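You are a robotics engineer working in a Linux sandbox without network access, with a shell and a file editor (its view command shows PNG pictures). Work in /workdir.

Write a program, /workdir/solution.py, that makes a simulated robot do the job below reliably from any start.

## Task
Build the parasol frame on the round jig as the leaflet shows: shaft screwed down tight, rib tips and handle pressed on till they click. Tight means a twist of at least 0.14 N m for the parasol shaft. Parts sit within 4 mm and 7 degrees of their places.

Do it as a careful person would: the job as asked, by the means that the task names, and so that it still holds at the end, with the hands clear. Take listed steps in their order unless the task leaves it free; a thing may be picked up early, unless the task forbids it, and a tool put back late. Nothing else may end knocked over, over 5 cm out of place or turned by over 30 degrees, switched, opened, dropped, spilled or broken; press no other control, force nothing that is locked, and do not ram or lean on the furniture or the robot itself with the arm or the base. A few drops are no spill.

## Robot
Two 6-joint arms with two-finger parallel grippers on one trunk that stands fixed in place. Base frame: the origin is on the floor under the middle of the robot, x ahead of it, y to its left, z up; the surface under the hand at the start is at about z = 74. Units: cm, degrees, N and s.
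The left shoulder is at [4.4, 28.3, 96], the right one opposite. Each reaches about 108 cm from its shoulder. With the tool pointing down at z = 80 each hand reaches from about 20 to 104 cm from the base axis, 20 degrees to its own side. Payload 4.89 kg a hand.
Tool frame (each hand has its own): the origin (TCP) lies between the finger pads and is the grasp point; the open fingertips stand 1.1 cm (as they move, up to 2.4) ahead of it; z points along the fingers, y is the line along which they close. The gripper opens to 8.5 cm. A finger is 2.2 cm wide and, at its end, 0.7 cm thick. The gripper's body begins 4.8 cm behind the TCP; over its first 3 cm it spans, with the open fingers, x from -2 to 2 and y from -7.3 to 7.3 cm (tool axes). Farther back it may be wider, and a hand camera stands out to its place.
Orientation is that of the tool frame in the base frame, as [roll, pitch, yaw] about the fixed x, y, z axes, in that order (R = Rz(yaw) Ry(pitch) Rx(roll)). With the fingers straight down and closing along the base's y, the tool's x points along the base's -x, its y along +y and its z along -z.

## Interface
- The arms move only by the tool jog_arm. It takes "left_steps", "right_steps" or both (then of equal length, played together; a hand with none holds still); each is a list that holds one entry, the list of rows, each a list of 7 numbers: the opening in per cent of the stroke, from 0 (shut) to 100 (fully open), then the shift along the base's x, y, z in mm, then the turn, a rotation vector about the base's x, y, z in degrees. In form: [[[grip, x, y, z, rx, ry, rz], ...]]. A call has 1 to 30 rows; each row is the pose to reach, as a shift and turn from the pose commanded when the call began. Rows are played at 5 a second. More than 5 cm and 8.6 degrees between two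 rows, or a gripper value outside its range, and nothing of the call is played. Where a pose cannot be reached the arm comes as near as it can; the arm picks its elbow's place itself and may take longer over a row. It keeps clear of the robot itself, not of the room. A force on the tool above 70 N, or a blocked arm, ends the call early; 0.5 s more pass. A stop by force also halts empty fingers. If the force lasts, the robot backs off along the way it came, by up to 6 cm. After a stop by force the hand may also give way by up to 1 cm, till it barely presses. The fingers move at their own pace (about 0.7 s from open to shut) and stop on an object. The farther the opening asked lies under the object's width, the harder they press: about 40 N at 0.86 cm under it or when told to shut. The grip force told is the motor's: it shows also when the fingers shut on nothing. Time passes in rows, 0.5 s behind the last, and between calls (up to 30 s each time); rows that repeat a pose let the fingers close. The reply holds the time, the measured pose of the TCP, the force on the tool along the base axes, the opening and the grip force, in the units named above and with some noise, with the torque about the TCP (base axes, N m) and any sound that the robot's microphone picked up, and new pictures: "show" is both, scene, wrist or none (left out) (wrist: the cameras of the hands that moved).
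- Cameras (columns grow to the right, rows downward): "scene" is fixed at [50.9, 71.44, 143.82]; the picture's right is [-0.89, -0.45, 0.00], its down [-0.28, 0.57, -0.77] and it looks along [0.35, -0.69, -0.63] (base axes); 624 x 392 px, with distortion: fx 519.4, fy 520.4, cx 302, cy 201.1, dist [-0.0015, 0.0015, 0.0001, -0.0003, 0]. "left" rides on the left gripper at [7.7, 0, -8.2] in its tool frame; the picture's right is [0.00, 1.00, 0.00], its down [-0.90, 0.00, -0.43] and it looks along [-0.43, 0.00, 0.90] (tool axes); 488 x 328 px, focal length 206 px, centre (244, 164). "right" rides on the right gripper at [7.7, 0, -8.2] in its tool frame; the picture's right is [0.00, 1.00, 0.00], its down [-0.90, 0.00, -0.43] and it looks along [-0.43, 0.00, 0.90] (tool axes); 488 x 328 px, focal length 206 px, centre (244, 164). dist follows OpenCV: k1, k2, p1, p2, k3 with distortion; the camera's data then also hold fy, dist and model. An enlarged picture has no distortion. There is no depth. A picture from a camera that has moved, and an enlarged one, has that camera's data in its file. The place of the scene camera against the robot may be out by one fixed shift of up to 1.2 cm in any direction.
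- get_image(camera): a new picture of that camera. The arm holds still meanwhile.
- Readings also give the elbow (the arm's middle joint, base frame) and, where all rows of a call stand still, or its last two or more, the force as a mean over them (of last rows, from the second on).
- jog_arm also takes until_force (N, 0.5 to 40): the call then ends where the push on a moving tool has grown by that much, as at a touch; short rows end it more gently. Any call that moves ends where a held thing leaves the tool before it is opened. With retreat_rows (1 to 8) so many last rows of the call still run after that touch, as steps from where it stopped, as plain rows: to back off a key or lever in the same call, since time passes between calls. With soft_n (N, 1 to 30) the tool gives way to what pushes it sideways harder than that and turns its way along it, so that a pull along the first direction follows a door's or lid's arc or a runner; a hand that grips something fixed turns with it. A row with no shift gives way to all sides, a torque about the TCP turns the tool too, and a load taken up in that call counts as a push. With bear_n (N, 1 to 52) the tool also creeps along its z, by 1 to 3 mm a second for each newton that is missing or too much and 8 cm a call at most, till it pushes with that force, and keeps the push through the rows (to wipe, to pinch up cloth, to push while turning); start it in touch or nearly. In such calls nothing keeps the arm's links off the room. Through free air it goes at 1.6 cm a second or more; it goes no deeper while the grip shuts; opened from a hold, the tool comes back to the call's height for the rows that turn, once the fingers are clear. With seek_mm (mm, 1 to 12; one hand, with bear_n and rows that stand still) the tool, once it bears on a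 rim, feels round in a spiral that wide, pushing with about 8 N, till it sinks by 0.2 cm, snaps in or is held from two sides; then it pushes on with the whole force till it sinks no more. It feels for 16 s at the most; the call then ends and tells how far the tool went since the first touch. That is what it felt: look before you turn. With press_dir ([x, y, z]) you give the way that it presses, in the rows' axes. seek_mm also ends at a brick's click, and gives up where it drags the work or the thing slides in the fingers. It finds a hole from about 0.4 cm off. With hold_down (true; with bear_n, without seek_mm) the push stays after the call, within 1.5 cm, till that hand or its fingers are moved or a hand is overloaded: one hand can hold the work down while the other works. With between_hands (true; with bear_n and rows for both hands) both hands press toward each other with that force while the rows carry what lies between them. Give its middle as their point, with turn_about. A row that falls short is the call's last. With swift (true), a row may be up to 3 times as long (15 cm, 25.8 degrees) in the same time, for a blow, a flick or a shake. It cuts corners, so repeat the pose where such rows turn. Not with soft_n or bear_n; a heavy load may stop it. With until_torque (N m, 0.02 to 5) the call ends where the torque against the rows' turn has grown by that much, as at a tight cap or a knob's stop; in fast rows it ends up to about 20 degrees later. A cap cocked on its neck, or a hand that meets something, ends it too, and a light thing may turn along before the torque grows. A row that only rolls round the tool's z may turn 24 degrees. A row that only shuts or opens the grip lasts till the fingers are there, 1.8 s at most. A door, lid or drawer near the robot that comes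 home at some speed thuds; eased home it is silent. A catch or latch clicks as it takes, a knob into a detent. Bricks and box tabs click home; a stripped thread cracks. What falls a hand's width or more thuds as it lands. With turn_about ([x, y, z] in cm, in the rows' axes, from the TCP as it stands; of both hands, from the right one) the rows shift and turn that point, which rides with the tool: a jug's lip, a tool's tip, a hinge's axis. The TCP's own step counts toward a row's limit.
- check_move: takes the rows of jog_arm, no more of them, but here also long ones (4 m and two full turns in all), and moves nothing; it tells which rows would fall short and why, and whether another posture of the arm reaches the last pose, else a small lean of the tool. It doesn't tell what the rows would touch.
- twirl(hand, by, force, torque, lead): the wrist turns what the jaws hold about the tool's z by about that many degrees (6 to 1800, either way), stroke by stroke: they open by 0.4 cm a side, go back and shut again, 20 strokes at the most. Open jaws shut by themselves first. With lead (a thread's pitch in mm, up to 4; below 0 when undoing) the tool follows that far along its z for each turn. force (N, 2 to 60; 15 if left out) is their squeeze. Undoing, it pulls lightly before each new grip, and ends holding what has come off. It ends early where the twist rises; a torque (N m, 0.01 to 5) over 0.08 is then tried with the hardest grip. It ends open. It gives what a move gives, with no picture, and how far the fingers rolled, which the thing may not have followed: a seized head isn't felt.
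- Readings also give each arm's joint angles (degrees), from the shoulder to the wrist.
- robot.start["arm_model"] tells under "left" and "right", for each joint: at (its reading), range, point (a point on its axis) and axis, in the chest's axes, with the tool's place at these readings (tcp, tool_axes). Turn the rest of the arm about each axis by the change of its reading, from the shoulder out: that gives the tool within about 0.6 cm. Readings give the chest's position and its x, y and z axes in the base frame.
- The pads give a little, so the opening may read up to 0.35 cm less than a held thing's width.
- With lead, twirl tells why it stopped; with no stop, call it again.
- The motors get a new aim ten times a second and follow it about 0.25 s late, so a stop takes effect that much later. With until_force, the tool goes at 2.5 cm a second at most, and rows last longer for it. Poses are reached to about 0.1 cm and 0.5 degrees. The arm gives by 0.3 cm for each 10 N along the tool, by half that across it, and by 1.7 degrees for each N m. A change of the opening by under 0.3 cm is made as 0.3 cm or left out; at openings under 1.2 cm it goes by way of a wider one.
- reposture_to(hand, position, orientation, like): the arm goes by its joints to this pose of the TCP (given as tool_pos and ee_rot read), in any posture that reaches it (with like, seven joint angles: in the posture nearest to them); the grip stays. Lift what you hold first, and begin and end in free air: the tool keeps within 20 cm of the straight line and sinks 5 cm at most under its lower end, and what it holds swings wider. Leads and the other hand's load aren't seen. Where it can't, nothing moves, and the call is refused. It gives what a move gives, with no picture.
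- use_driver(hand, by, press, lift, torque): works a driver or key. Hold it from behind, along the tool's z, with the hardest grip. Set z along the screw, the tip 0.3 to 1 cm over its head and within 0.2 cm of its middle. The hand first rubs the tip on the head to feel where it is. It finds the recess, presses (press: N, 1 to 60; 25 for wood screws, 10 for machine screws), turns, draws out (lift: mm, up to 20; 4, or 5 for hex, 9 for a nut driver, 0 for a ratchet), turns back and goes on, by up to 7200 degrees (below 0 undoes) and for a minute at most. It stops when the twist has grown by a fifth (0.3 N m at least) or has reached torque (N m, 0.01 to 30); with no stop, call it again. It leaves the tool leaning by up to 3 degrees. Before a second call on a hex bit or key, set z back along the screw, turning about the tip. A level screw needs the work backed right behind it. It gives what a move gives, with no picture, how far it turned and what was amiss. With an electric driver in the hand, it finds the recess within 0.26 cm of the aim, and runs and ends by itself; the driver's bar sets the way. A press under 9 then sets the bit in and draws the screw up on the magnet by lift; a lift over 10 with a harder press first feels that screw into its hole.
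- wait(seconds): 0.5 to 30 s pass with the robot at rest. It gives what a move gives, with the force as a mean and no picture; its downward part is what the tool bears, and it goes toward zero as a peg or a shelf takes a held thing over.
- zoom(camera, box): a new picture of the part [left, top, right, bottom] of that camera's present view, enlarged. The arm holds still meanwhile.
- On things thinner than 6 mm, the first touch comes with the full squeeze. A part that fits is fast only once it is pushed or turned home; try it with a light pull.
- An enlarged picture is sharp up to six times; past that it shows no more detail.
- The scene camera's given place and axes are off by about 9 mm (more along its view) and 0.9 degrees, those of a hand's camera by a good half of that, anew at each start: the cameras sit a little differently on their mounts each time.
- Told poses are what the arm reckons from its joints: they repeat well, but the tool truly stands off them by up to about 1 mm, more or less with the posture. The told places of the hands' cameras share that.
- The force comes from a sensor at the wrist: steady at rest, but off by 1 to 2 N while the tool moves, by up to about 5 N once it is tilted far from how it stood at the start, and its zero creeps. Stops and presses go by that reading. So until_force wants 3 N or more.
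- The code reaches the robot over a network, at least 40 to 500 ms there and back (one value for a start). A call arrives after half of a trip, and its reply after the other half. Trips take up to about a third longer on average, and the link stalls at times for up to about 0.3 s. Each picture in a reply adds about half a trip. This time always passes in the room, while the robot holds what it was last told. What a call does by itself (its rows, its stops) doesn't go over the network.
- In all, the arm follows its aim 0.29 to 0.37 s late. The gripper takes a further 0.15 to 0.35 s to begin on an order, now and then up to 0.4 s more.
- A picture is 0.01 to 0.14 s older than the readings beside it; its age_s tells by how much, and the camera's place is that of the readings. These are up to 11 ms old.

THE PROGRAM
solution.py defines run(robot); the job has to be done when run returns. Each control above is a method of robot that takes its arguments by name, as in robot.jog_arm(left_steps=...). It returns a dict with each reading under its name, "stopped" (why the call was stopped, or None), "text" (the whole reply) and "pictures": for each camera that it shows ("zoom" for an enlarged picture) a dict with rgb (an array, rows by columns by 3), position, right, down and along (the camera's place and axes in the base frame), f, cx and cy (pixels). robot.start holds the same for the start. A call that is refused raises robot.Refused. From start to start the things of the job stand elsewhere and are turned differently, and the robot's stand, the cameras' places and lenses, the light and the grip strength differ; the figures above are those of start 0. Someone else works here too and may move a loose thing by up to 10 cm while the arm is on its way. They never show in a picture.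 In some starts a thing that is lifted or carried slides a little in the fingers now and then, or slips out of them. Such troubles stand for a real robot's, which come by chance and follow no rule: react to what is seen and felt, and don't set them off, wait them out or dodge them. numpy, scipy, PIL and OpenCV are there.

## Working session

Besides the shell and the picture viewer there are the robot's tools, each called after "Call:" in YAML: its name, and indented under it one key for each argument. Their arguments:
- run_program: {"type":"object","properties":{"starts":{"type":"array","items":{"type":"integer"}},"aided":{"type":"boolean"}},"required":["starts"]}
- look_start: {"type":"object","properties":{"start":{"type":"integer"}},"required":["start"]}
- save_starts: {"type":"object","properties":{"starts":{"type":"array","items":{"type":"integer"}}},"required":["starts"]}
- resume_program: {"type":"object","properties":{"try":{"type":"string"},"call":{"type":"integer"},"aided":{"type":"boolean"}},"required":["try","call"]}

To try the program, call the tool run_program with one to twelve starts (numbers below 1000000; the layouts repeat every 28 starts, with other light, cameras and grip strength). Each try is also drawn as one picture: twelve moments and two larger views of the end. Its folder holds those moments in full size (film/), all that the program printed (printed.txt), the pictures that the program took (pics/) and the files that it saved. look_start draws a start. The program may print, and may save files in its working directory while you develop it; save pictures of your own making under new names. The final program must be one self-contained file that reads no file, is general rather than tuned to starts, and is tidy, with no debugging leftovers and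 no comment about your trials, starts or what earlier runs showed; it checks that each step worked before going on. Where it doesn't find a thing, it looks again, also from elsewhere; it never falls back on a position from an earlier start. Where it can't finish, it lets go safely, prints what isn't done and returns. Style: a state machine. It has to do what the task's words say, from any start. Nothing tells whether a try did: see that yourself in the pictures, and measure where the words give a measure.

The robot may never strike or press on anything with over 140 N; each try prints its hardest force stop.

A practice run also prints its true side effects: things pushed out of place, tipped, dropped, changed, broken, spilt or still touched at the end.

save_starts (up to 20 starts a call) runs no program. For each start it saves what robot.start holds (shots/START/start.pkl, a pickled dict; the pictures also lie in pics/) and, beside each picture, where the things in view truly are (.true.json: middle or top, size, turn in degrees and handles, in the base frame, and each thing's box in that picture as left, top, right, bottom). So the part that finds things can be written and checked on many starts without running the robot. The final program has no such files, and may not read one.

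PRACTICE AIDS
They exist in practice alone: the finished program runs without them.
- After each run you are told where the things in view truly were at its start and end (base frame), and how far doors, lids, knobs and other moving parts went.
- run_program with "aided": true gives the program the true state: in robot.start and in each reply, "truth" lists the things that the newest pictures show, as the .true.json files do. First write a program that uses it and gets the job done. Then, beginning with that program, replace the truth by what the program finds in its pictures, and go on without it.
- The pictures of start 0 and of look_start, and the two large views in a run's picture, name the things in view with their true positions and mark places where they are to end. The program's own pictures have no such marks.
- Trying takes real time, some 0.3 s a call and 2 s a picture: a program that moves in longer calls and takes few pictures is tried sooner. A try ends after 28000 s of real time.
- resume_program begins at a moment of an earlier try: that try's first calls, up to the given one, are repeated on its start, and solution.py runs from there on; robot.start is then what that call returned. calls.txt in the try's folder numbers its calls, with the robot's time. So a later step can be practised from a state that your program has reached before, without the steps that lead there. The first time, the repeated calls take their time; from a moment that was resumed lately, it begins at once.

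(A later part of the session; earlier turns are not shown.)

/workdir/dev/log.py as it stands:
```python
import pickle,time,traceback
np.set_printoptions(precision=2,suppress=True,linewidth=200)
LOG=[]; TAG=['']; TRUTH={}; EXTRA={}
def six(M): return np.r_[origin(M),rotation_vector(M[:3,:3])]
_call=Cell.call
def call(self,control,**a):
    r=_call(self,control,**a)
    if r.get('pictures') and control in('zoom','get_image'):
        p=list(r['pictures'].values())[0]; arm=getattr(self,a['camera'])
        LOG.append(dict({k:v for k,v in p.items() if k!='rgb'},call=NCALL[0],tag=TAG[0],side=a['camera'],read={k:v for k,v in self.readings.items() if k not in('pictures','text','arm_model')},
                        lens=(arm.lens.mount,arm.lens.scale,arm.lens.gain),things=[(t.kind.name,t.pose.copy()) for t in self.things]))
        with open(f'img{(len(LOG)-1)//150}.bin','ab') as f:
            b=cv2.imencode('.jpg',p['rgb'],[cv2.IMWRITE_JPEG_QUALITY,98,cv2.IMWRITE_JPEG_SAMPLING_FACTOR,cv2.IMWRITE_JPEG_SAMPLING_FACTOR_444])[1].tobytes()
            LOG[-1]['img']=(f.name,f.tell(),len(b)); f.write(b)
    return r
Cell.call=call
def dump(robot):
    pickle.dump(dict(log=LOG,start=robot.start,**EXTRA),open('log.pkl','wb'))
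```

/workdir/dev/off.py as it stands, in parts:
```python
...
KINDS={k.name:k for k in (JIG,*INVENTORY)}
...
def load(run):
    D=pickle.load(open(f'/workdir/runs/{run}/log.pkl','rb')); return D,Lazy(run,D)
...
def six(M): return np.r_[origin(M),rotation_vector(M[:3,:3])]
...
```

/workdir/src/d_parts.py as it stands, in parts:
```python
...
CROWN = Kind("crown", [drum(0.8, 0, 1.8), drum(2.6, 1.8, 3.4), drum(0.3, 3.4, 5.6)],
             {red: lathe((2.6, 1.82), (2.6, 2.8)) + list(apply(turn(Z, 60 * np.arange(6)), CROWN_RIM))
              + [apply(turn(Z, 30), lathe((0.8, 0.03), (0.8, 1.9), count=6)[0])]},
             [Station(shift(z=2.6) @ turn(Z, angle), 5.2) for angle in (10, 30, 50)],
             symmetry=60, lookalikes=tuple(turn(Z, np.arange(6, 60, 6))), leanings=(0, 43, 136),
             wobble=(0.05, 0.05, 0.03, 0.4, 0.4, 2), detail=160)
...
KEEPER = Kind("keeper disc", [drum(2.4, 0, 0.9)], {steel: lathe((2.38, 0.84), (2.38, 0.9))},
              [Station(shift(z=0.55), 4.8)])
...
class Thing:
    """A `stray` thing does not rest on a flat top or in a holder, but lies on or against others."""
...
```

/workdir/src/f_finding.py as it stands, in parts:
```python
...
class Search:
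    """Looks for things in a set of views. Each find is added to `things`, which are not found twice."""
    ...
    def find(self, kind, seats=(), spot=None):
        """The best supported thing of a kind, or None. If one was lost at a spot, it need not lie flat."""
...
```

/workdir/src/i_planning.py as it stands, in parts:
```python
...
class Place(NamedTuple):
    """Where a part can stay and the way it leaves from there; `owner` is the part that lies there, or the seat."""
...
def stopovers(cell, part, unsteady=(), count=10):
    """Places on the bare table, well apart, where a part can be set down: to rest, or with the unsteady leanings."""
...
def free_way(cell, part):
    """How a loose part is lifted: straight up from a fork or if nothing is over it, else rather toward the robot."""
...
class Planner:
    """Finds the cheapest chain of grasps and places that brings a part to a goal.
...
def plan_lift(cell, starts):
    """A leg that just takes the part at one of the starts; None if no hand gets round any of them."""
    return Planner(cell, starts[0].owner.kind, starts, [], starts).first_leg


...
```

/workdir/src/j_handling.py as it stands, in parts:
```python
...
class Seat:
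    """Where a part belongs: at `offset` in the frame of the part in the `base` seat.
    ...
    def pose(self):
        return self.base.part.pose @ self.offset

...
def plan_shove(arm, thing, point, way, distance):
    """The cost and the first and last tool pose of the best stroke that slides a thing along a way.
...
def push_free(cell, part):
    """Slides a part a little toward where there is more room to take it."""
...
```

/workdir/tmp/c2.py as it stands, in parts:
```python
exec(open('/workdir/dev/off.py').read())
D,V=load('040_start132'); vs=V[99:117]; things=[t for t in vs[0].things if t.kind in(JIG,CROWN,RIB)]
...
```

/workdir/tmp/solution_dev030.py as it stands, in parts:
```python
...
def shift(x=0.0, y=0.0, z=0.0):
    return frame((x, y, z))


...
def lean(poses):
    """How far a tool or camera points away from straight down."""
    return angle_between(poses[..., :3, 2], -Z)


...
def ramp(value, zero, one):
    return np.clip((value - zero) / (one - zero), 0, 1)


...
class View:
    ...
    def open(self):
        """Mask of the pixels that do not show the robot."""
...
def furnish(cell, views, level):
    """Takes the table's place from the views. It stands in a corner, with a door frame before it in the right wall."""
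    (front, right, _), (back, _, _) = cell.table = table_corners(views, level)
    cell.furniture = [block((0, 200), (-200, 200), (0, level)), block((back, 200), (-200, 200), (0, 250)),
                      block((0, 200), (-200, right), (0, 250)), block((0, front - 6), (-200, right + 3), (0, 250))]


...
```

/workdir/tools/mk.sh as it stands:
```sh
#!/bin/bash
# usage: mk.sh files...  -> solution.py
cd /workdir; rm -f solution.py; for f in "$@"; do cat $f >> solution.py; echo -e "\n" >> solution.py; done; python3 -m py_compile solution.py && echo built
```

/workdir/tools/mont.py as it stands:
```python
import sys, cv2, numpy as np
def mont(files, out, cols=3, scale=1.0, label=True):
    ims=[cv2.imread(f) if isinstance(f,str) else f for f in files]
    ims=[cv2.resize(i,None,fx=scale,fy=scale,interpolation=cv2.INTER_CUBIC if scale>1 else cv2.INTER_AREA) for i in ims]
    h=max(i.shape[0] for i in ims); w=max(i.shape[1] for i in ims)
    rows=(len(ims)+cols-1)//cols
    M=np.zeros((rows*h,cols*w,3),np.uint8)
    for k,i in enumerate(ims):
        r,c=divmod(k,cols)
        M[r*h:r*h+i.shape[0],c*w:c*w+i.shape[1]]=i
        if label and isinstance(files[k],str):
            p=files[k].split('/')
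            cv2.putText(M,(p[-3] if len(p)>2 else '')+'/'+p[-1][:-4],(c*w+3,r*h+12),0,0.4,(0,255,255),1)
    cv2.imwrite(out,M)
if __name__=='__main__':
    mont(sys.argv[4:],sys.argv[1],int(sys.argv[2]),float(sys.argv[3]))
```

```bash
cd /workdir && cat src/i_planning.py && cat tools/res.py && cat dev/j1.py
```

```text
# ---------------------------------------------------------------- choosing grips and stopovers

PLAY = 0.9
LIFT = 3.5
APPROACH = 4.2
ELBOW_ROOM = 6.0
HANDLING_COST = 2.5
PASSING_WAY = 0.3 * Z
ESCAPES = unit(np.vstack([Z, ring(1, 1, 12), ring(1, 0.3, 12)]))


class Grasp(NamedTuple):
    """The tool's pose in the part's frame."""
    pose: np.ndarray
    station: Station
    cost: float


class Place(NamedTuple):
    """Where a part can stay and the way it leaves from there; `owner` is the part that lies there, or the seat."""
    pose: np.ndarray
    way_out: np.ndarray = LIFT * Z
    owner: object = None
    cost: float = 0.0


class Leg(NamedTuple):
    """One arm takes a part from `start` to `end`, the places' poses being spun to suit the grasp."""
    arm: Arm
    grasp: Grasp
    start: Place
    end: Place


def grasp_pose(station, tilt, aside=0.0, depth=1.2):
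    """The station lies `aside` from the pads' middle line and `depth` behind their ends."""
    return station.pose @ turn(Y, tilt) @ DOWN @ shift(-aside, 0, depth - fingertip(station.width))


@lru_cache(maxsize=None)
def grasps(kind):
    """All grasps in which only the pads touch the part."""
    found = []
    for station in kind.stations:
        hand = balls(hand_solids(station.width)[4:])
        for tilt, (aside, depth, cost) in itertools.product(station.tilts, station.pad_points):
            pose = grasp_pose(station, tilt, aside, depth)
            if gaps(kind.solids, apply(pose, hand[:, :3]), hand[:, 3]).min() > 0.4:
                found.append(Grasp(pose, station, station.cost + cost))
    return found


def stopovers(cell, part, unsteady=(), count=10):
    """Places on the bare table, well apart, where a part can be set down: to rest, or with the unsteady leanings."""
    kind, (near, far) = part.kind, cell.table
    spots = lattice(near + [6, 14, 0], far - [22, 14, 0], near[2], 2.0).reshape(-1, 3)
    loads = [arm.load for arm in cell.arms]
    solids = [solid for thing in cell.things if thing not in loads for solid in thing.solids]
    room = gaps(solids, spots + 0.5 * Z, 0, cap=15)
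    costs = np.where(room > kind.radius + 2.5, np.maximum(8 - room, 0) / 5 + ramp(spots[:, 0] - near[0], 14, 4), np.inf)
    places = []
    while count and np.isfinite(costs.min()):
        best, count = np.argmin(costs + norm(spots - (near + far) / 2, axis=1) / 40), count - 1
        spot, cost = spots[best], costs[best] + norm(spots[best] - part.middle) / 25
        places += [Place(frame(spot) @ rest, cost=cost) for rest in kind.rests(kind.leanings[0], ROUND)]
        places += [Place(frame(spot) @ rest, cost=cost + 0.5) for leaning in (*kind.leanings[1:], *unsteady)
                   for rest in kind.rests(leaning, 2 * ROUND)]
        costs[norm(spots - spot, axis=1) < 9] = np.inf
    return places


def free_way(cell, part):
    """How a loose part is lifted: straight up from a fork or if nothing is over it, else rather toward the robot."""
    body = carried(part.kind, part.pose)
    if gaps(posts(cell.things), body[:, :3], 0).min() < 0.1:
        return LIFT * Z
    paths = np.multiply.outer(np.linspace(0.4, 1, 6), LIFT * ESCAPES)[:, :, None] + body[:, :3]
    rooms = gaps(cell.scenery(part), paths, body[:, 3], cap=0.6).min((0, 2))
    return LIFT * ESCAPES[np.argmax(rooms + ESCAPES @ [-0.05, 0, 0.3])]


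def over_rails(cell):
    """The room just over the tray's small rails, between which the fingers would catch."""
    trays = [thing for thing in cell.things if thing.kind is TRAY]
    return [solid for tray in trays for solid in moved(shift(z=0.3), tray.solids[1:])]


class Planner:
    """Finds the cheapest chain of grasps and places that brings a part to a goal.

    Each way for an arm to hold the part at a place links that place with that arm's grasp. The links that matter
    are checked for clearance till the cheapest chain has none left unchecked.
    """

    def __init__(self, cell, kind, starts, between, goals):
        self.cell, self.places, self.holder = cell, starts + between + goals, cell.holder
        self.grasps = list(grasps(kind))
        self.part = starts[0].owner if len(starts) == 1 else None
        if self.holder:
            self.part = self.holder.load
            self.grasps.append(Grasp(inv(self.holder.hold), self.holder.station, 0.0))
        index = np.arange(len(self.places))
        self.at_start = np.where(index < len(starts), 0, np.inf)
        self.at_goal = np.where(index >= len(starts + between), 0, np.inf)
        self.in_hand = np.full(2 * len(self.grasps), np.inf)
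        if self.holder:
            self.in_hand[cell.arms.index(self.holder) - 2] = 0
        self.poses = np.reshape([place.pose for place in self.places], (-1, 1, 4, 4)) @ kind.spins
        self.grips = np.array([grasp.pose for grasp in self.grasps])
        self.widths, self.fees = np.transpose([(grasp.station.width, grasp.cost) for grasp in self.grasps])
        links = [self.links(place, side) for place in index for side, arm in enumerate(cell.arms) if arm.offer is None]
        self.hand, self.place, self.spin, self.costs = map(np.concatenate, zip(*links, np.zeros((4, 0), int)))
        self.cost, self.first_leg = self.solve()

    def links(self, place, side):
        """The links of one place and one arm whose hand is above the table and within reach."""
        x, y, z, height = (self.poses[place, :, 2] @ self.grips).transpose(2, 0, 1)
        widths = self.widths[:, None]
        lowest = height + np.minimum(z * fingertip(widths) - 1.1 * np.abs(x) - (widths / 2 + 1) * np.abs(y), -9 * z - 4)
        grasp, spin = np.nonzero((lowest > self.cell.table[0][2] - 0.05) & (z < 0.4))
        tools = self.poses[place, spin] @ self.grips[grasp]
        costs = strain(inverse(self.cell.arms[side].sign, tools)) + (lean(tools) / 50) ** 2 + 2 * np.abs(tools[:, 2, 1])
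        costs += HANDLING_COST + (self.fees[grasp] + self.places[place].cost) / 2
        for mishap in self.cell.mishaps:
            costs += 3 * (np.abs(tools - mishap)[:, :3] < [0.2, 0.2, 0.2, APPROACH + 1]).all((1, 2))
        keep = np.isfinite(costs)
        return 2 * grasp[keep] + side, np.full(keep.sum(), place), spin[keep], costs[keep]

    def spread(self, at_place, in_hand):
        """Cheapest costs from those given to every place and every arm's grasp."""
        at_place, in_hand = at_place.copy(), in_hand.copy()
        for _ in range(4):
            np.minimum.at(in_hand, self.hand, at_place[self.place] + self.costs)
            np.minimum.at(at_place, self.place, in_hand[self.hand] + self.costs)
        return at_place, in_hand

    def check(self, links):
        """Adds the cost of coming and going to links; infinite where there is no room for it."""
        groups = {}
        for link in links:
            owner = self.places[self.place[link]].owner
            key = self.hand[link] % 2, self.widths[self.hand[link] // 2], owner if isinstance(owner, Thing) else None
            groups.setdefault(key, []).append(link)
        for (side, width, part), group in groups.items():
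            arm = self.cell.arms[side]
            tools = self.poses[self.place[group], self.spin[group]] @ self.grips[self.hand[group] // 2]
            ways = np.array([self.places[place].way_out for place in self.place[group]])
            joints = inverse(arm.sign, np.stack([tools, tools @ shift(z=-APPROACH / 3), tools @ shift(z=-APPROACH),
                                                 frame(ways / 2) @ tools, frame(ways) @ tools]))
            room = np.where(np.ptp(joints, axis=0).max(1) < 50, 1.0, 0.0)
            solids = self.cell.scenery(part, self.part) + over_rails(self.cell) + arm.other.parked
            opened = [(postures, width + PLAY) for postures in joints]
            for postures, *hand in [(joints[0], width), *opened, (joints[-1], width, throat(width))]:
                if (free := room > 0).any():
                    room[free] = np.minimum(room[free], arm.clearance(postures[free], solids, *hand))
            extra = np.maximum(1.2 - 2 * room, 0) + np.nan_to_num(strain(joints).max(0)) - strain(joints[0])
            self.costs[group] += np.where(room > 0, extra, np.inf)

    def solve(self):
        """The cost of the cheapest chain and its first leg."""
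        checked, batch = np.zeros(len(self.costs), bool), 60
        while True:
            to_place, to_hand = self.spread(self.at_start, self.in_hand)
            from_place, from_hand = self.spread(self.at_goal, np.full(len(self.in_hand), np.inf))
            through = self.costs + np.minimum(to_place[self.place] + from_hand[self.hand],
                                              to_hand[self.hand] + from_place[self.place])
            if not np.isfinite(through).any():
                return np.inf, None
            unchecked = np.flatnonzero(~checked & np.isfinite(through))
            if not (through[unchecked] < through.min() + 1e-6).any():
                break
            unchecked = unchecked[np.argsort(through[unchecked])]
            at_ends = np.isfinite(np.minimum(self.at_start, self.at_goal))[self.place[unchecked]]
            links = np.union1d(unchecked[:batch], unchecked[at_ends][:batch])
            self.check(links)
            checked[links], batch = True, min(batch * 3 // 2, 1000)
        take = None if self.holder else np.argmin(self.at_start[self.place] + self.costs + from_hand[self.hand])
        hand = self.in_hand.argmin() if self.holder else self.hand[take]
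        give = np.argmin(np.where(self.hand == hand, self.costs + from_place[self.place], np.inf))
        start = None if self.holder else self.spun(take)
        return through.min(), Leg(self.cell.arms[hand % 2], self.grasps[hand // 2], start, self.spun(give))

    def spun(self, link):
        return self.places[self.place[link]]._replace(pose=self.poses[self.place[link], self.spin[link]])


def plan_lift(cell, starts):
    """A leg that just takes the part at one of the starts; None if no hand gets round any of them."""
    return Planner(cell, starts[0].owner.kind, starts, [], starts).first_leg


def plan_aside(cell, start, wanted):
    """A leg that sets the part at a start down where it leaves the one at a wanted place free, if any does."""
    part = start.owner

    def frees(pose):
        part.pose = pose
        leg, part.pose = plan_lift(cell, [wanted]), start.pose
        return leg is not None

    places = [place for place in stopovers(cell, part) if norm(origin(place.pose - wanted.pose)) > 3 * ELBOW_ROOM]
    while places and frees(frame()):
        leg = Planner(cell, part.kind, [start], [], places).first_leg
        if leg is None or frees(leg.end.pose):
            return leg
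        places = [place for place in places if norm(origin(place.pose - leg.end.pose)) > ELBOW_ROOM]
    return None


def room_left(goal, starts, taken):
    """How much of `ELBOW_ROOM` a rib at a goal would leave round the ribs at all starts but the taken one."""
    lifted = [shift(z=LIFT / 2) @ start.pose for start in starts if start is not taken]
    others = np.reshape([carried(RIB, pose) for pose in lifted], (-1, 4))
    return gaps(moved(goal.pose, RIB.solids), others[:, :3], others[:, 3], ELBOW_ROOM).min(initial=ELBOW_ROOM)


def hardest_pair(cell, starts, goals):
    """Shares out the ribs among their seats; of the pairs that leave the most room, tells the hardest to join."""
    costs = np.array([[min(Planner(cell, RIB, [start], [], [goal]).cost, 50) for goal in goals] for start in starts])
    rated = [((room_left(goals[j], starts, starts[i]), costs[i, j]), starts[i], goals[j])
             for i, j in zip(*linear_sum_assignment(costs))]
    return max(rated, key=itemgetter(0))[1:]


def plan_offer(arm, centre, goals):
    """Sets where an arm holds out its rib near a centre for the other arm to take, if possible on to a goal."""
    tools = frame(centre) @ ATTITUDES @ frame(-apply(arm.hold, RIB.middle))
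    joints = inverse(arm.sign, tools)
    costs = (strain(joints) + angle_between(tools[:, :3, 2], arm.sign * Y - 1.5 * Z) / 20
             + angle_between((tools @ arm.hold)[:, :3, 2], arm.sign * Y + 1.5 * Z) / 20)
    order = np.argsort(costs + arm.cell.random.random(len(costs)))[:min(np.isfinite(costs).sum(), 80)]
    best = np.inf, None
    for i in order[arm.room(joints[order], arm.cell.scenery(arm.load) + arm.other.parked) > TRAVEL_MARGIN][:25]:
        arm.offer = tools[i]
        start = Place(tools[i] @ arm.hold, PASSING_WAY, arm.load)
        planner = Planner(arm.cell, RIB, [start], [], goals + [start._replace(cost=40)])
        if planner.cost + costs[i] / 2 < best[0]:
            best = planner.cost + costs[i] / 2, tools[i]
    arm.offer = best[1]
    if arm.offer is None:
        raise Trouble("the rib cannot be passed to the other hand")
# usage: res.py RUN [call]  -> builds solution.py that resumes there
import sys,pickle,glob,subprocess
S=pickle.load(open(glob.glob(f'/workdir/runs/{sys.argv[1]}/log.pkl')[0],'rb'))['snaps']
if len(sys.argv)<3: print({k:sum(i is not None for i in v['seats'])-1 for k,v in S.items()}); sys.exit()
k=int(sys.argv[2]); open('/workdir/tmp/resume.py','w').write(f'RESUME=({k},{S[k]!r})\n')
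subprocess.run('tools/mk.sh src/*.py dev/log.py dev/j1.py tmp/resume.py '+' '.join(sys.argv[3:]),shell=True,cwd='/workdir')
import base64,zlib
NCALL=[0]; SNAPS={}; TRACE=[]
def note(*a):
    TRACE.append(' '.join(str(x) for x in a))
_call2=Cell.call
def call2(self,control,**a):
    NCALL[0]+=1
    r=_call2(self,control,**a)
    if control=='jog_arm':
        s='left' if 'left_steps' in a else 'right'
        note('    ',NCALL[0],s[0],len(a[s+'_steps'][0]),'uf' if 'until_force' in a else '',r[s+'_tool_pos'],'F',r[s+'_wrist_force'],'M',r[s+'_moment'],'w',r[s+'_gripper_width'],r[s+'_grip_force'],r.get('heard') or '',(r['stopped'] or '')[:70])
    elif LOG:
        LOG[-1]['truth']=r.get('truth'); note('    ',NCALL[0],control,a.get('camera'),'pic',len(LOG)-1)
    return r
Cell.call=call2
_jog=Arm.jog
def jog(self,poses,start=None,**o):
    r=_jog(self,poses,start,**o)
    if not r and not within(self.pose,poses[-1],.4,2): note('  SHORT',six(inv(self.pose)@poses[-1]),self.cell.readings['text'][:200].replace('\n',' '))
    return r
Arm.jog=jog
_refine=refine
def refine(guesses,views,*a,**k):
    before=[g.pose for g in guesses]; _refine(guesses,views,*a,**k)
    if TAG[0] not in('orient','survey'):
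        for g,b in zip(guesses,before): note('  fit',g.kind.name,'sup %.2f seen %.2f'%(g.support,g.seen),'d',six(inv(b)@g.pose))
        if LOG: LOG[-1].setdefault('fits',[]).append([(g.kind.name,g.pose) for g in guesses])
def snap(job):
    c=job.cell; seats=[job.jig]+[s for st in job.steps for s in st]
    return dict(things=[(t.kind.name,t.pose.tolist()) for t in c.things],seats=[c.things.index(s.part) if s.part in c.things else None for s in seats],tight=job.tight,
        table=np.array(c.table).tolist(),lens=[(a.lens.mount.tolist(),float(a.lens.scale),a.lens.gain.tolist(),a.opening,a.camera.tolist(),float(a.first_view.told_focal)) for a in c.arms])
def restore(robot,S):
    global table_corners
    robot.start['pictures']={s:robot.get_image(camera=s)['pictures'][s] for s in('left','right')}; NCALL[0]+=2
    job=Job(robot); c=job.cell; K={k.name:k for k in(JIG,*INVENTORY)}
    c.things=[Thing(K[n],np.array(p)) for n,p in S['things']]; job.tight=S['tight']
    for s,i in zip([job.jig]+[s for st in job.steps for s in st],S['seats']): s.part=None if i is None else c.things[i]
    for a,l in zip(c.arms,S['lens']): a.lens.mount,a.lens.scale,a.lens.gain,a.opening=np.array(l[0]),l[1],np.array(l[2]),l[3]
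    tc=table_corners; table_corners=lambda v,l:tuple(np.array(S['table'])); furnish(c,None,S['table'][0][2]); table_corners=tc
    job.orient=lambda:State.PLAN; job.roomy=True
    return job
def wrap(name):
    f=getattr(Job,name)
    def g(self):
        TAG[0]=name
        if name=='plan' and not any(a.load for a in self.cell.arms): SNAPS[NCALL[0]]=snap(self)
        note(name.upper(),'call',NCALL[0],'t',self.cell.readings['t'])
        if name in('survey','plan'): EXTRA['snaps']=SNAPS; dump(self.cell.robot); open('trace.txt','w').write('\n'.join(TRACE))
        try: r=f(self)
        except Exception as e: note('  !!',e); raise
        if name in("plan","offer","clear") and r in(State.PICK,State.INSERT,State.SET_DOWN):
            arm,gr,st,en=self.leg; note('  leg',arm.side,(st.owner if st else self.part).kind.name,'w',gr.station.width,'c',gr.cost,'lean',st and lean(st.pose@gr.pose).round(),lean(en.pose@gr.pose).round(),st and origin(st.pose),origin(en.pose))
        return r
    setattr(Job,name,g)
for s in State: wrap(s.name.lower())
RESUME=None
def run(robot):
    try:
        if RESUME: NCALL[0]=RESUME[0]
        job=restore(robot,RESUME[1]) if RESUME else Job(robot)
        job.run(); print('t',job.cell.readings['t'],'calls',NCALL[0],'cpu',round(time.process_time()),'MB',__import__('resource').getrusage(0).ru_maxrss//1000)
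    except Exception: print(traceback.format_exc()[-900:])
    finally:
        EXTRA['snaps']=SNAPS; dump(robot); open('trace.txt','w').write('\n'.join(TRACE))
_find=Search.find
def find(self,kind,seats=(),spot=None):
    t=_find(self,kind,seats,spot)
    if t is None or (spot is not None and not any(norm(origin(h.pose@b)-origin(t.pose))<1 for h in self.things for b in h.kind.berths.get(kind,[]))): note('  found',kind.name,t and (t.middle,'stray' if t.stray else 'flat',angle_between(t.pose[:3,2],Z).round()))
    return t
Search.find=find
_mh=measure_hold
def measure_hold(arm,views,*a,**k):
    b=arm.load.pose; n=len(TRACE)
    try: _mh(arm,views,*a,**k)
    finally:
        own=[x for x in TRACE[n:] if x.startswith('  fit '+arm.load.kind.name+' sup')]; rest=TRACE[n+1:TRACE.index(own[1],n+1)]; TRACE[n:]=[own[0]]+rest+[own[1],own[-1]]
    note('  hold d',six(inv(b)@arm.load.pose)); LOG[-1]['fits']=LOG[-1]['fits'][:2]+[[(arm.load.kind.name,arm.load.pose)]+[(m.kind.name,m.pose) for m in (a[0] if a else [])]]
```

```bash
cd /workdir && cat src/j_handling.py
```

```text
# ---------------------------------------------------------------- handling parts

HOVER_HEIGHT = 4.0
THREAD_LEAD = 0.11
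THREAD_TURNS = 4
SEATED_TWIST = 0.06
NEEDED_TWIST = 0.14
AIMED_TWIST = 0.28
FRAME_LIFT = 2.6
LEAFLET_SHIFT = 2.8
NUDGE = 3.0


@dataclass(eq=False)
class Seat:
    """Where a part belongs: at `offset` in the frame of the part in the `base` seat.

    It meets the base `entry` before it is home, and a light push brings it to within `short` of home.
    A part that clicks is then pushed with `push` at the most. One that catches feels round as far as `seek`;
    it is tried again at places that lie `spacing` apart, and turned either way in steps of `swivel`.
    """
    kind: Kind
    base: object = None
    offset: np.ndarray = None
    entry: float = 0.0
    short: float = 0.0
    push: float = 0.0
    seek: float = 0.0
    spacing: tuple = (0.08, 0.08, 0)
    swivel: float = 0.0
    part: Thing = None

    @property
    def pose(self):
        return self.base.part.pose @ self.offset

    @property
    def axis(self):
        return self.pose[:3, 2]

    @property
    def place(self):
        return Place(self.pose, (self.entry + 0.7) * self.axis, self)

    def trial(self, attempt, round_number):
        """The pose to aim for at an attempt; each round of attempts goes farther aside."""
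        aside = spiral(attempt and attempt + 6 * (round_number % 3), self.spacing)
        return self.pose @ frame(aside) @ turn(Z, self.swivel * ((attempt + 1) // 2) * (-1) ** attempt)

    def height(self, pose):
        return (origin(pose) - origin(self.pose)) @ self.axis

    def guides(self, pose):
        """Whether a part in this pose is in the seat, if only part of the way."""
        return norm(origin(inv(self.pose) @ pose)[:2]) < 0.7 and -0.35 < self.height(pose) < self.entry

    def takes(self, pose, clicked):
        """Whether a part in this pose is in as far as a light push should bring it, and has not slipped past."""
        least = self.short - 0.6 if self.push and not clicked else -np.inf
        return least < self.height(pose) < max(self.short + 0.35, min(self.entry / 3, 0.8))

    def holds(self, pose, clicked):
        """Whether a part in this pose is home."""
        allowed = 0.35 + self.short if not self.push else 0.35 if clicked else 0.15
        return self.guides(pose) and self.height(pose) < allowed and angle_between(pose[:3, 2], self.axis) < 7


def close_up(thing, centre, radius):
    """Some points of a thing, drawn in to within `radius` of a centre."""
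    offsets = apply(thing.pose, thing.kind.points[::max(len(thing.kind.points) // 25, 1)]) - centre
    return centre + unit(offsets) * np.minimum(norm(offsets, axis=1, keepdims=True), radius)


def spiral(count, spacing):
    """The count-th of evenly spread points round the origin of the x-y plane."""
    return origin(turn(Z, 137.5 * count) @ shift(np.sqrt(count))) * spacing


def reach_in(arm, target):
    if arm.line(target, step=0.45, until_force=2 * TOUCH):
        raise Trouble(f"the {arm.side} hand met something before it was in place")
    arm.settle(target)


def take(arm, part, grasp, target):
    """Grips a part with the tool at `target`. Close above a surface, the fingers go down to it first."""
    width = grasp.station.width
    pads = balls(moved(target, hand_solids(width)[:2]))
    gap = gaps(arm.cell.scenery(part), pads[:, :3] - 0.45 * Z, pads[:, 3]).min() + 0.45
    if gap < 0.42:
        reach_in(arm, shift(z=0.45 - gap) @ target)
        arm.line(shift(z=-0.4 - gap) @ target, step=0.07, until_force=TOUCH)
        growth = fingertip(width) - fingertip(width + PLAY)
        if growth > 0.05:
            arm.line(arm.pose @ shift(z=-growth))
    else:
        reach_in(arm, target)
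    arm.grip(width - grasp.station.squeeze)
    if not (arm.gripping and -0.5 < arm.width - width < 0.25):
        found = arm.width
        arm.grip(width + PLAY)
        raise Trouble(f"the fingers closed to {found:.2f} cm on the {part.kind.name}, which is {width} cm wide")
    offset, rotation = difference(inv(arm.pose) @ target, frame())
    arm.load, arm.station = part, grasp.station
    arm.hold = frame(offset * [1, 0, 1]) @ turn(Y, rotation[1]) @ inv(grasp.pose)


def check_hold(arm):
    if not arm.gripping:
        raise Trouble(f"the {arm.load.kind.name} has left the fingers")


def same_hold(hold, other):
    return within(inv(hold), inv(other), 1.2, 7)


def draw_out(arm, way):
    stopped = arm.line(frame(way) @ arm.pose, step=0.5, until_force=5 * TOUCH)
    check_hold(arm)
    if stopped:
        name = arm.load.kind.name
        let_go(arm)
        raise Trouble(f"the {name} does not come free")


def let_go(arm):
    """Opens the fingers and draws them back."""
    arm.load = arm.offer = None
    arm.grip(max(arm.width, arm.station.width) + PLAY)
    arm.line(arm.pose @ shift(z=-APPROACH), step=0.9)


def measure_hold(arm, views, marks=(), trust=0.04):
    """Finds how the part sits in the fingers and how the marks stand. A hold that has not changed gains by `trust`."""
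    part, pivot = arm.load, arm.pose @ shift(z=1.5)

    def fit(pose, slack=SLID, credit=0.0, others=()):
        guesses = [Guess(part.kind, pose, slack, pivot, arm.cell.scenery(part))]
        for mark in others:
            kind = OUTER_RIB if mark.kind is RIB else mark.kind
            guesses.append(Guess(kind, mark.pose, kind.wobble, mark.pose, arm.cell.scenery(mark)))
        refine(guesses, views, 0.5, drift=0.1)
        return guesses[0].rating + credit - angle_between(pose[:3, 2], part.pose[:3, 2]) / 2500, guesses

    fits = [fit(part.pose, HELD_FAST, trust, marks), fit(part.pose, SLID, 0, marks)]
    poses = [part.pose @ about(part.kind.middle, turn(X, angle)) @ lookalike
             for angle in (0, 180) for lookalike in (frame(), *part.kind.lookalikes)]
    if fits[1][1][0].support < 0.7:
        poses += [pivot @ shift(x, 0, z) @ turn(Y, pitch) @ inv(pivot) @ part.pose
                  for x, z in ((0, 0), (-0.9, 0), (0.9, 0), (0, 0.9))
                  for pitch in (-45, -32, -20, -10, 0, 10, 20, 32, 45)]
        poses += [part.pose @ shift(z=-sag) for sag in np.arange(0.8, part.kind.radius, 0.8)]
    fits.append(fit(max(map(fit, poses), key=itemgetter(0))[1][0].pose, SLID, -0.03, marks))
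    held, *guesses = max(fits, key=itemgetter(0))[1]
    if held.support < 0.42:
        raise Trouble(f"the {part.kind.name} is not seen in the fingers")
    if part.kind is RIB:
        held = match_ends(held, views, guesses)
    arm.hold = inv(arm.pose) @ part.kind.spun_like(held.pose, part.pose)
    for mark, guess in zip(marks, guesses):
        if mark.kind is not JIG and guess.support > 0.4:
            mark.pose = guess.pose
    part.pose = arm.pose @ arm.hold


def inspect_hold(arm):
    """Looks at the held part with both hand cameras, to find how it sits in the fingers."""
    part = arm.load
    check_hold(arm)
    points = close_up(part, part.middle, 10)
    points = np.vstack([points, points - 2 * Z])
    own = arm.picture(points)
    avoid = [unit(part.middle - origin(own.pose)), arm.pose[:3, 0], arm.pose[:3, 2]]
    measure_hold(arm, [own, arm.other.watch(points, arm.cell.scenery(part) + arm.solids, avoid)])


def feel_in(arm, seat, target):
    """Leads the held part into its seat, for which the tool is at `target`; tells whether it went in.

    A rib may tilt the crown, so its push is eased off slowly: a crown that drops back can toss other ribs out.
    """
    for height in sorted({max(seat.entry - 1.5, 0), 0.8 * (seat.entry > 4), 0}, reverse=True):
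        if arm.line(frame((height - 0.3) * seat.axis) @ target, step=0.12, until_force=TOUCH + 1):
            break
    if seat.seek and arm.gripping and not seat.takes(arm.load.pose, arm.cell.clicks):
        arm.jog([arm.pose] * 3, bear_n=2 * TOUCH, seek_mm=10 * seat.seek, press_dir=(-seat.axis).tolist())
    check_hold(arm)
    taken = seat.takes(arm.load.pose, arm.cell.clicks)
    if seat.kind is RIB:
        arm.line(frame(0.12 * seat.axis) @ arm.pose, step=0.03)
    return taken


def press_home(arm, seat):
    """Pushes the held part on, a little at a time, till it has clicked and bears on its seat."""
    start, rest = arm.pose, arm.force
    push = depth = 0.0
    while push < (3 * TOUCH if arm.cell.clicks else seat.push) and depth < seat.short + 0.9:
        if arm.line(frame(-(depth + 0.15) * seat.axis) @ start):
            break
        push, depth = (arm.force - rest) @ seat.axis, (origin(start) - origin(arm.pose)) @ seat.axis
    for _ in range(3):
        if (push := (arm.force - rest) @ seat.axis) > TOUCH:
            arm.line(frame(0.018 * push * seat.axis) @ arm.pose)


def back_off(arm):
    """Draws the hand a little away from whatever it is close to."""
    solids = arm.cell.obstacles(arm)
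    if arm.room(arm.joints[None], solids)[0] > 0.6:
        return
    back = -arm.pose[:3, 2]
    ways = unit(np.vstack([back, back + Z, ESCAPES]))
    poses = frame(ways[:, None] * np.linspace(0.5, 3, 6)[:, None]) @ arm.pose
    rooms = np.array([arm.room(joints, solids) if np.isfinite(joints).all() else np.full(6, -np.inf)
                      for joints in inverse(arm.sign, poses)])
    merits = rooms.mean(1) + 10 * np.minimum(rooms.min(1), 0) + 3 * (np.arange(len(ways)) < 3)
    arm.line(poses[np.argmax(merits), -1], step=0.45, until_force=3 * TOUCH)


def plan_shove(arm, thing, point, way, distance):
    """The cost and the first and last tool pose of the best stroke that slides a thing along a way.

    The fingertips start just before a point on or over the thing, with their lowest corner at its height.
    """
    tips = apply(ATTITUDES, corners((-1.1, 1.1), (-0.9, 0.9), [0]))
    offsets = tips[..., 2].min(1, keepdims=True) * Z + ((tips @ way).max(1, keepdims=True) + 0.7) * way
    tools = frame(point - offsets) @ ATTITUDES @ shift(z=-fingertip(0))
    poses = [tools @ shift(z=-APPROACH)] + [frame(share * (distance + 0.7) * way) @ tools for share in (0, 0.5, 1)]
    joints = inverse(arm.sign, np.array(poses))
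    costs = strain(joints).max(0) + np.abs(lean(tools) - 30) / 20
    costs += np.abs(tools[:, :3, 1] @ way) - tools[:, :3, 2] @ way
    order = np.argsort(costs)[:min(np.isfinite(costs).sum(), 600)]
    solids = arm.cell.scenery(thing) + arm.other.parked
    for postures, more in zip(joints, (thing.solids, thing.solids, [], [])):
        if len(order):
            order = order[arm.clearance(postures[order], solids + more, 0) > 0.1]
    for i in order[:10]:
        lengths = np.arange(0, 2, 0.1)
        touching = arm.clearance(inverse(arm.sign, frame(np.outer(lengths, way)) @ tools[i]), thing.solids, 0) < 0
        last = frame((lengths[touching.argmax()] + distance) * way) @ tools[i]
        if (touching.any() or point[2] > thing.heights.max()) and strain(inverse(arm.sign, last)) < 6:
            return costs[i], tools[i], last
    return np.inf, None, None


def shove(cell, thing, strokes, distance, force):
    """Slides a thing with shut fingers, by the first of the strokes (point, way) that a hand can make, if any.

    From a point over the thing, the fingertips come down on its top and drag it.
    """
    for point, way in strokes:
        plans = [(*plan_shove(arm, thing, point, way, distance), arm) for arm in cell.arms]
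        cost, first, last, arm = min(plans, key=itemgetter(0))
        if np.isfinite(cost):
            arm.other.park()
            arm.opening = 0
            arm.travel(first @ shift(z=-APPROACH))
            reach_in(arm, first)
            if point[2] > thing.heights.max():
                arm.line(shift(z=-1.4) @ first, step=0.07, until_force=TOUCH)
                arm.line(frame(distance * way) @ arm.pose, step=0.15, bear_n=TOUCH, press_dir=(-Z).tolist())
            arm.line(last, step=0.25, until_force=force)
            arm.line(first)
            arm.line(first @ shift(z=-APPROACH))
            thing.pose = frame(distance * way) @ thing.pose
            return True
    return False


def push_back(cell, leaflet):
    """Slides the leaflet backward, with the fingertips low on its middle."""
    strokes = [(apply(leaflet.pose @ SHEET, [0, 0, height]), leaflet.pose[:3, 0]) for height in (2, 5.5)]
    return shove(cell, leaflet, strokes, LEAFLET_SHIFT, 4 * TOUCH)


def push_free(cell, part):
    """Slides a part a little toward where there is more room to take it."""
    body, solids, rated = carried(part.kind, part.pose), cell.scenery(part), []
    for way, (*centre, radius) in zip(ring(1, 0, 60), cell.random.choice(body[body[:, 3] > 0], 60)):
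        path = body[:, :3] + 0.3 * Z + np.multiply.outer([0.5, 1], NUDGE * way)[:, None]
        blocked, goal = -gaps(solids, path, body[:, 3], cap=0).min(), part.middle + NUDGE * way
        room = gaps(solids, goal + np.outer([4, 8], Z), 0, cap=8).sum()
        point = np.append((centre - radius * way)[:2], max(part.heights.min() + 0.17, centre[2] - 0.5))
        if goal[0] > cell.table[0][0] + 4:
            cost = 8 * blocked + 2 * way[0] - room
            rated.append((cost + norm(centre - part.middle) / 4, point, way))
            rated.append((cost + 4, np.append((part.middle + 1.7 * way)[:2], part.heights.max() + 0.7), way))
    return shove(cell, part, [stroke for _, *stroke in sorted(rated, key=itemgetter(0))], NUDGE, 1.5 * TOUCH)


def begin_stroke(cell, shaft, station, least, span, lift=0.0):
    """Puts an open hand round a station of the shaft where it can turn it farthest clockwise, up to `span`.

    Returns the arm and the tool poses of that stroke.
    """
    angles, best = np.arange(360, -360, -6), (-np.inf, None, None)
    for arm, tilt in itertools.product(cell.arms, range(-70, 71, 10)):
        grasp = grasp_pose(station, tilt)
        body = balls(moved(grasp, hand_solids(station.width)[4:]))
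        if gaps(SHAFT.solids, body[:, :3], body[:, 3]).min() < 0.7:
            continue
        tools = shaft.pose @ turn(Z, angles) @ grasp
        joints = inverse(arm.sign, np.stack([tools, tools @ shift(z=-APPROACH), shift(z=lift) @ tools]))
        costs = strain(joints).max(0)
        good = costs < 5
        if good.any():
            good[good] = arm.clearance(joints[:2, good], cell.scenery(shaft), station.width + 2 * PLAY).min(0) > 0.3
        good[1:] &= np.abs(np.diff(joints[0], axis=0)).max(1) < 14
        for first in np.flatnonzero(good):
            count = np.argmin(np.r_[good[first:first + span // 6 + 1], False])
            merit = 50 * count / span - costs[first:first + count].mean() - abs(tilt) / 60
            if 6 * count > least and merit > best[0]:
                best = merit, arm, tools[first:first + count]
    if best[1] is None:
        raise Trouble("no hand has room to turn the shaft")
    _, arm, tools = best
    arm.other.park()
    arm.opening, arm.station = station.width + 2 * PLAY, station
    arm.travel(tools[0] @ shift(z=-APPROACH))
    reach_in(arm, tools[0])
    return arm, tools


def twist_felt(arm, shaft):
    """The torque on the tool about the shaft's axis in N m, as the mean of a few readings."""
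    torques = []
    for _ in range(3):
        arm.cell.call("wait", seconds=0.5)
        torques.append(arm.reading("moment") + np.cross(origin(arm.pose) - origin(shaft.pose), arm.force) / 100)
    return np.mean(torques, 0) @ shaft.pose[:3, 2]


def ease_off(arm, shaft):
    """Opens the fingers round the shaft; returns the twist that this takes off it."""
    loaded = twist_felt(arm, shaft)
    arm.grip(arm.station.width + 2 * PLAY)
    return loaded - twist_felt(arm, shaft)


def run_down(cell, shaft):
    """Screws the shaft down by its rod, which slips in the fingers before the thread can come to harm."""
    arm, tools = begin_stroke(cell, shaft, SHAFT.stations[-1], 30, 200)
    turns, firm_strokes = (len(tools) - 1) / 60, 0
    for turned in np.arange(turns, 2 * THREAD_TURNS, turns):
        arm.grip(0)
        arm.play(frame(np.outer(np.linspace(0, -THREAD_LEAD * turns, len(tools)), Z)) @ tools)
        firm_strokes = firm_strokes + 1 if ease_off(arm, shaft) > SEATED_TWIST else 0
        if firm_strokes >= 2 and turned > THREAD_TURNS:
            break
        arm.play(tools[::-1])
    let_go(arm)


def tighten(cell, shaft):
    """Turns the shaft on by its nut, in small steps; returns the twist that it took."""
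    arm, tools = begin_stroke(cell, shaft, Station(shift(z=2.8), 2.0), 30, 60)
    tools = about(origin(shaft.pose), turn(shaft.pose[:3, 2], -np.arange(0, 6 * len(tools) - 5, 3))) @ tools[0]
    for _ in range(5):
        rest = twist_felt(arm, shaft)
        arm.grip(0)
        for step in range(1, len(tools)):
            arm.jog([tools[step]] * 3, tools[step - 1])
            if twist_felt(arm, shaft) - rest > AIMED_TWIST:
                break
        felt = ease_off(arm, shaft)
        if felt > (NEEDED_TWIST + AIMED_TWIST) / 2:
            break
        arm.play(tools[step::-1])
    let_go(arm)
    return felt


def turn_frame(cell, shaft, things):
    """Lifts the frame by its shaft and sets it back one fork farther clockwise; the poses of `things` turn along."""
    arm, tools = begin_stroke(cell, shaft, Station(shift(z=9.2), 1.0), 60, 60, FRAME_LIFT)
    up = shift(z=FRAME_LIFT)
    arm.grip(0)
    arm.line(up @ tools[0], step=0.3)
    arm.play(up @ tools.repeat(2, axis=0))
    for thing in things:
        thing.pose = about(things[0].middle, turn(Z, -60)) @ thing.pose
    for attempt in range(15):
        target = frame(spiral(attempt, 0.08)) @ tools[-1]
        arm.settle(up @ target)
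        arm.line(shift(z=-0.3) @ target, step=0.12, until_force=TOUCH + 2)
        if origin(arm.pose)[2] < origin(target)[2] + 0.7:
            return let_go(arm)
    raise Trouble("the frame does not go back into the jig")
```

```bash
cd /workdir && cat tmp/lost.py tmp/stop.py && tools/e <<'E'
sub('f_', '''        """Whether a guess is over the table, outside of the known things, and resting on something."""
''','''        """Whether a guess is over the table, resting on something, and outside of the known things.

        Their solids are generous, so a guess that is very well supported may reach farther into them.
        """
''',
'''        return free.mean() > 0.85 and xs.mean() > front + 0.4 and ys.mean() < left - 0.4 and borne
''','''        outside = free.mean() > 0.85 - 0.35 * ramp(guess.rating, 0.78, 0.9)
        return outside and borne and xs.mean() > front + 0.4 and ys.mean() < left - 0.4
''')
E
cat > tmp/d6.py <<'E'
exec(open('/workdir/dev/off.py').read())
D,L=load('040_start128')
a,b=299,344
idx=[i for i,l in enumerate(D['log']) if a<l['call']<=b and l['tag']=='survey']
views=[L[i] for i in idx]
S=D['snaps'][344]
things=[Thing(KINDS[n],np.array(p)) for n,p in S['things']]
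s=Search(views,np.array(S['table']),things)
t=s.find(KEEPER,[],np.array([100,-15,78.]))
print(six(t.pose),t.stray)
c=views[-1].cell; c.things=s.things
table_corners=lambda v,l:tuple(np.array(S['table'])); furnish(c,None,S['table'][0][2])
start=Place(t.pose,free_way(c,t),t); print(start.way_out)
leg=plan_lift(c,[start]); print(leg and (leg.arm.side,leg.grasp.cost,lean(leg.start.pose@leg.grasp.pose)))
crown=[x for x in things if x.kind is CROWN][0]
seat=Seat(KEEPER,Seat(CROWN,part=crown),shift(z=3.4),2.2)
p=Planner(c,KEEPER,[start],stopovers(c,t),[seat.place]); print(p.cost)
def shove(cell,thing,strokes,distance,force):
    for i,(point,way) in enumerate(strokes):
        plans=[(*plan_shove(arm,thing,point,way,distance),arm) for arm in cell.arms]
        cost,first,last,arm=min(plans,key=itemgetter(0))
        if np.isfinite(cost): print(i,point,way,arm.side,lean(first)); return True
print(push_free(c,t))
E
OMP_NUM_THREADS=1 timeout 500 python3 tmp/d6.py
```

```text
_restore=restore
def restore(robot,S):
    job=_restore(robot,S); job.lost_at=np.array([95.8,-13.9,80.7]); return job
_plan9=Job.plan
def plan9(self):
    if self.shaft.part or self.steps[2][0].part: return State.FINISH
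    return _plan9(self)
Job.plan=plan9
[101.99 -11.32  73.93   0.06  -0.1   10.83] False
[-0.   -3.35  1.01]
None
inf
12 [101.81 -13.02  75.54] [-0.1  -0.99  0.  ] right 45.999999999999986
True
```

```bash
cd /workdir && sed -i 's/95.8,-13.9,80.7/100,-15,80/' tmp/lost.py && python3 tools/res.py 040_start128 344 tmp/lost.py tmp/stop.py
```

```text
built
```

Call:
resume_program:
  try: "040_start128"
  call: 344

```text
start 128: the program ran to its end; ended at 1223 s after 122 calls; force stops 0; side effects: none; picture: runs/041_start128/film.png
truly, at the start (base frame, cm): red crown middle [80.4, -13.1, 76.8], turned 23.0 degrees; parasol rib middle [74.9, 34.1, 78.2], turned 25.0 degrees; parasol rib middle [76.2, 31.3, 78.2], turned 25.0 degrees; parasol rib middle [77.5, 28.5, 78.2], turned 25.0 degrees; parasol rib middle [78.8, 25.6, 78.2], turned 25.0 degrees; parasol rib middle [80.1, 22.8, 78.2], turned 25.0 degrees; parasol rib middle [81.4, 20.0, 78.2], turned 25.0 degrees; keeper disc middle [109.4, -27.3, 74.4], turned -60.0 degrees; red runner middle [78.2, -19.5, 75.6], turned -108.0 degrees; red rib tip middle [76.9, -27.0, 75.2], turned -89.0 degrees; red rib tip middle [77.0, -30.1, 75.2], turned -89.0 degrees; red rib tip middle [77.0, -33.2, 75.2], turned -89.0 degrees; red rib tip middle [77.1, -36.3, 75.2], turned -89.0 degrees; red rib tip middle [77.1, -39.4, 75.2], turned -89.0 degrees; red rib tip middle [77.1, -42.5, 75.2], turned -89.0 degrees; parasol shaft middle [97.8, -25.7, 81.9], turned -53.0 degrees
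truly, at the end (base frame, cm): red crown middle [82.2, 1.0, 78.4], turned 150.0 degrees; parasol rib middle [82.2, 10.8, 80.7], turned 90.0 degrees; parasol rib middle [82.2, -8.9, 80.7], turned -90.0 degrees; parasol rib middle [73.7, 5.9, 80.7], turned 150.0 degrees; parasol rib middle [90.7, 6.0, 80.7], turned 30.0 degrees; parasol rib middle [90.8, -4.0, 80.7], turned -30.0 degrees; parasol rib middle [73.6, -4.0, 80.7], turned -150.0 degrees; keeper disc middle [82.2, 1.1, 79.5], turned -113.0 degrees; red runner middle [78.2, -19.5, 75.6], turned -108.0 degrees; red rib tip middle [76.9, -27.0, 75.2], turned -89.0 degrees; red rib tip middle [77.0, -30.1, 75.2], turned -89.0 degrees; red rib tip middle [77.0, -33.2, 75.2], turned -89.0 degrees; red rib tip middle [77.1, -36.3, 75.2], turned -89.0 degrees; red rib tip middle [77.1, -39.4, 75.2], turned -89.0 degrees; red rib tip middle [77.1, -42.5, 75.2], turned -89.0 degrees; parasol shaft middle [97.6, -43.1, 81.5], turned -75.0 degrees
PLAN: a keeper disc is not in sight
Not done: shaft, runner, handle, rib tip, rib tip, rib tip, rib tip, rib tip, rib tip, tightening the shaft
t 1222.8 calls 466 cpu 59 MB 348
```

```bash
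cd /workdir && tools/tr 041_start128 344 470 s | head -70
```

```text
 !! a keeper disc is not in sight
RECOVER call 346 t 912.3
SURVEY call 346 t 912.3
 found keeper disc (array([101.97 -11.29 74.8 ]) 'flat' np.float64(.0))
CLEAR call 392 t 1002.9
NUDGE call 392 t 1002.9
RECOVER call 401 t 1058.3
SURVEY call 401 t 1058.3
 found keeper disc (array([101.57 -14.02 74.76]) 'flat' np.float64(.0))
 leg right keeper disc w 4.8 c 2.0 lean 40.0 41.0 [101.57 -14.02 73.89] [82.2 .91 78.93]
PICK call 444 t 1132.4
 fit keeper disc sup .99 seen 1.00 d [ .01 -.04 -.08 -.01 -.06 . ]
HOVER call 451 t 1173.8
INSERT call 451 t 1173.8
 fit keeper disc sup .64 seen 1.21 d [ .01 .01 .03 -.03 -.31 .01]
 fit crown sup .71 seen .56 d [-.02 -. -.01 -.23 -.28 .18]
 fit keeper disc sup .66 seen 1.22 d [-.02 . .12 -.02 -.33 .01]
 fit keeper disc sup .67 seen 1.20 d [ .09 . -.07 -.02 -3.62 . ]
 hold d [ .01 .01 .03 -.03 -.31 .01]
CHECK call 460 t 1208.1
 fit keeper disc sup .97 seen 1.94 d [-.04 -. .04 -.28 -.86 -. ]
 fit keeper disc sup .93 seen .94 d [-. -. .02 -. .01 -. ]
 fit keeper disc sup 1.00 seen 1.00 d [ . -. -.02 -.05 -.17 . ]
FINISH call 464 t 1212.2
RECOVER call 464 t 1212.2
```

```bash
cd /workdir && rm -rf bak/src_16 && cp -r src bak/src_16 && tools/mk.sh src/*.py dev/log.py dev/j1.py && df -h /workdir | tail -1 && du -sh runs
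```

```text
built
/dev/vda        252G  8.9G   73G  11% /
7.4G	runs
```

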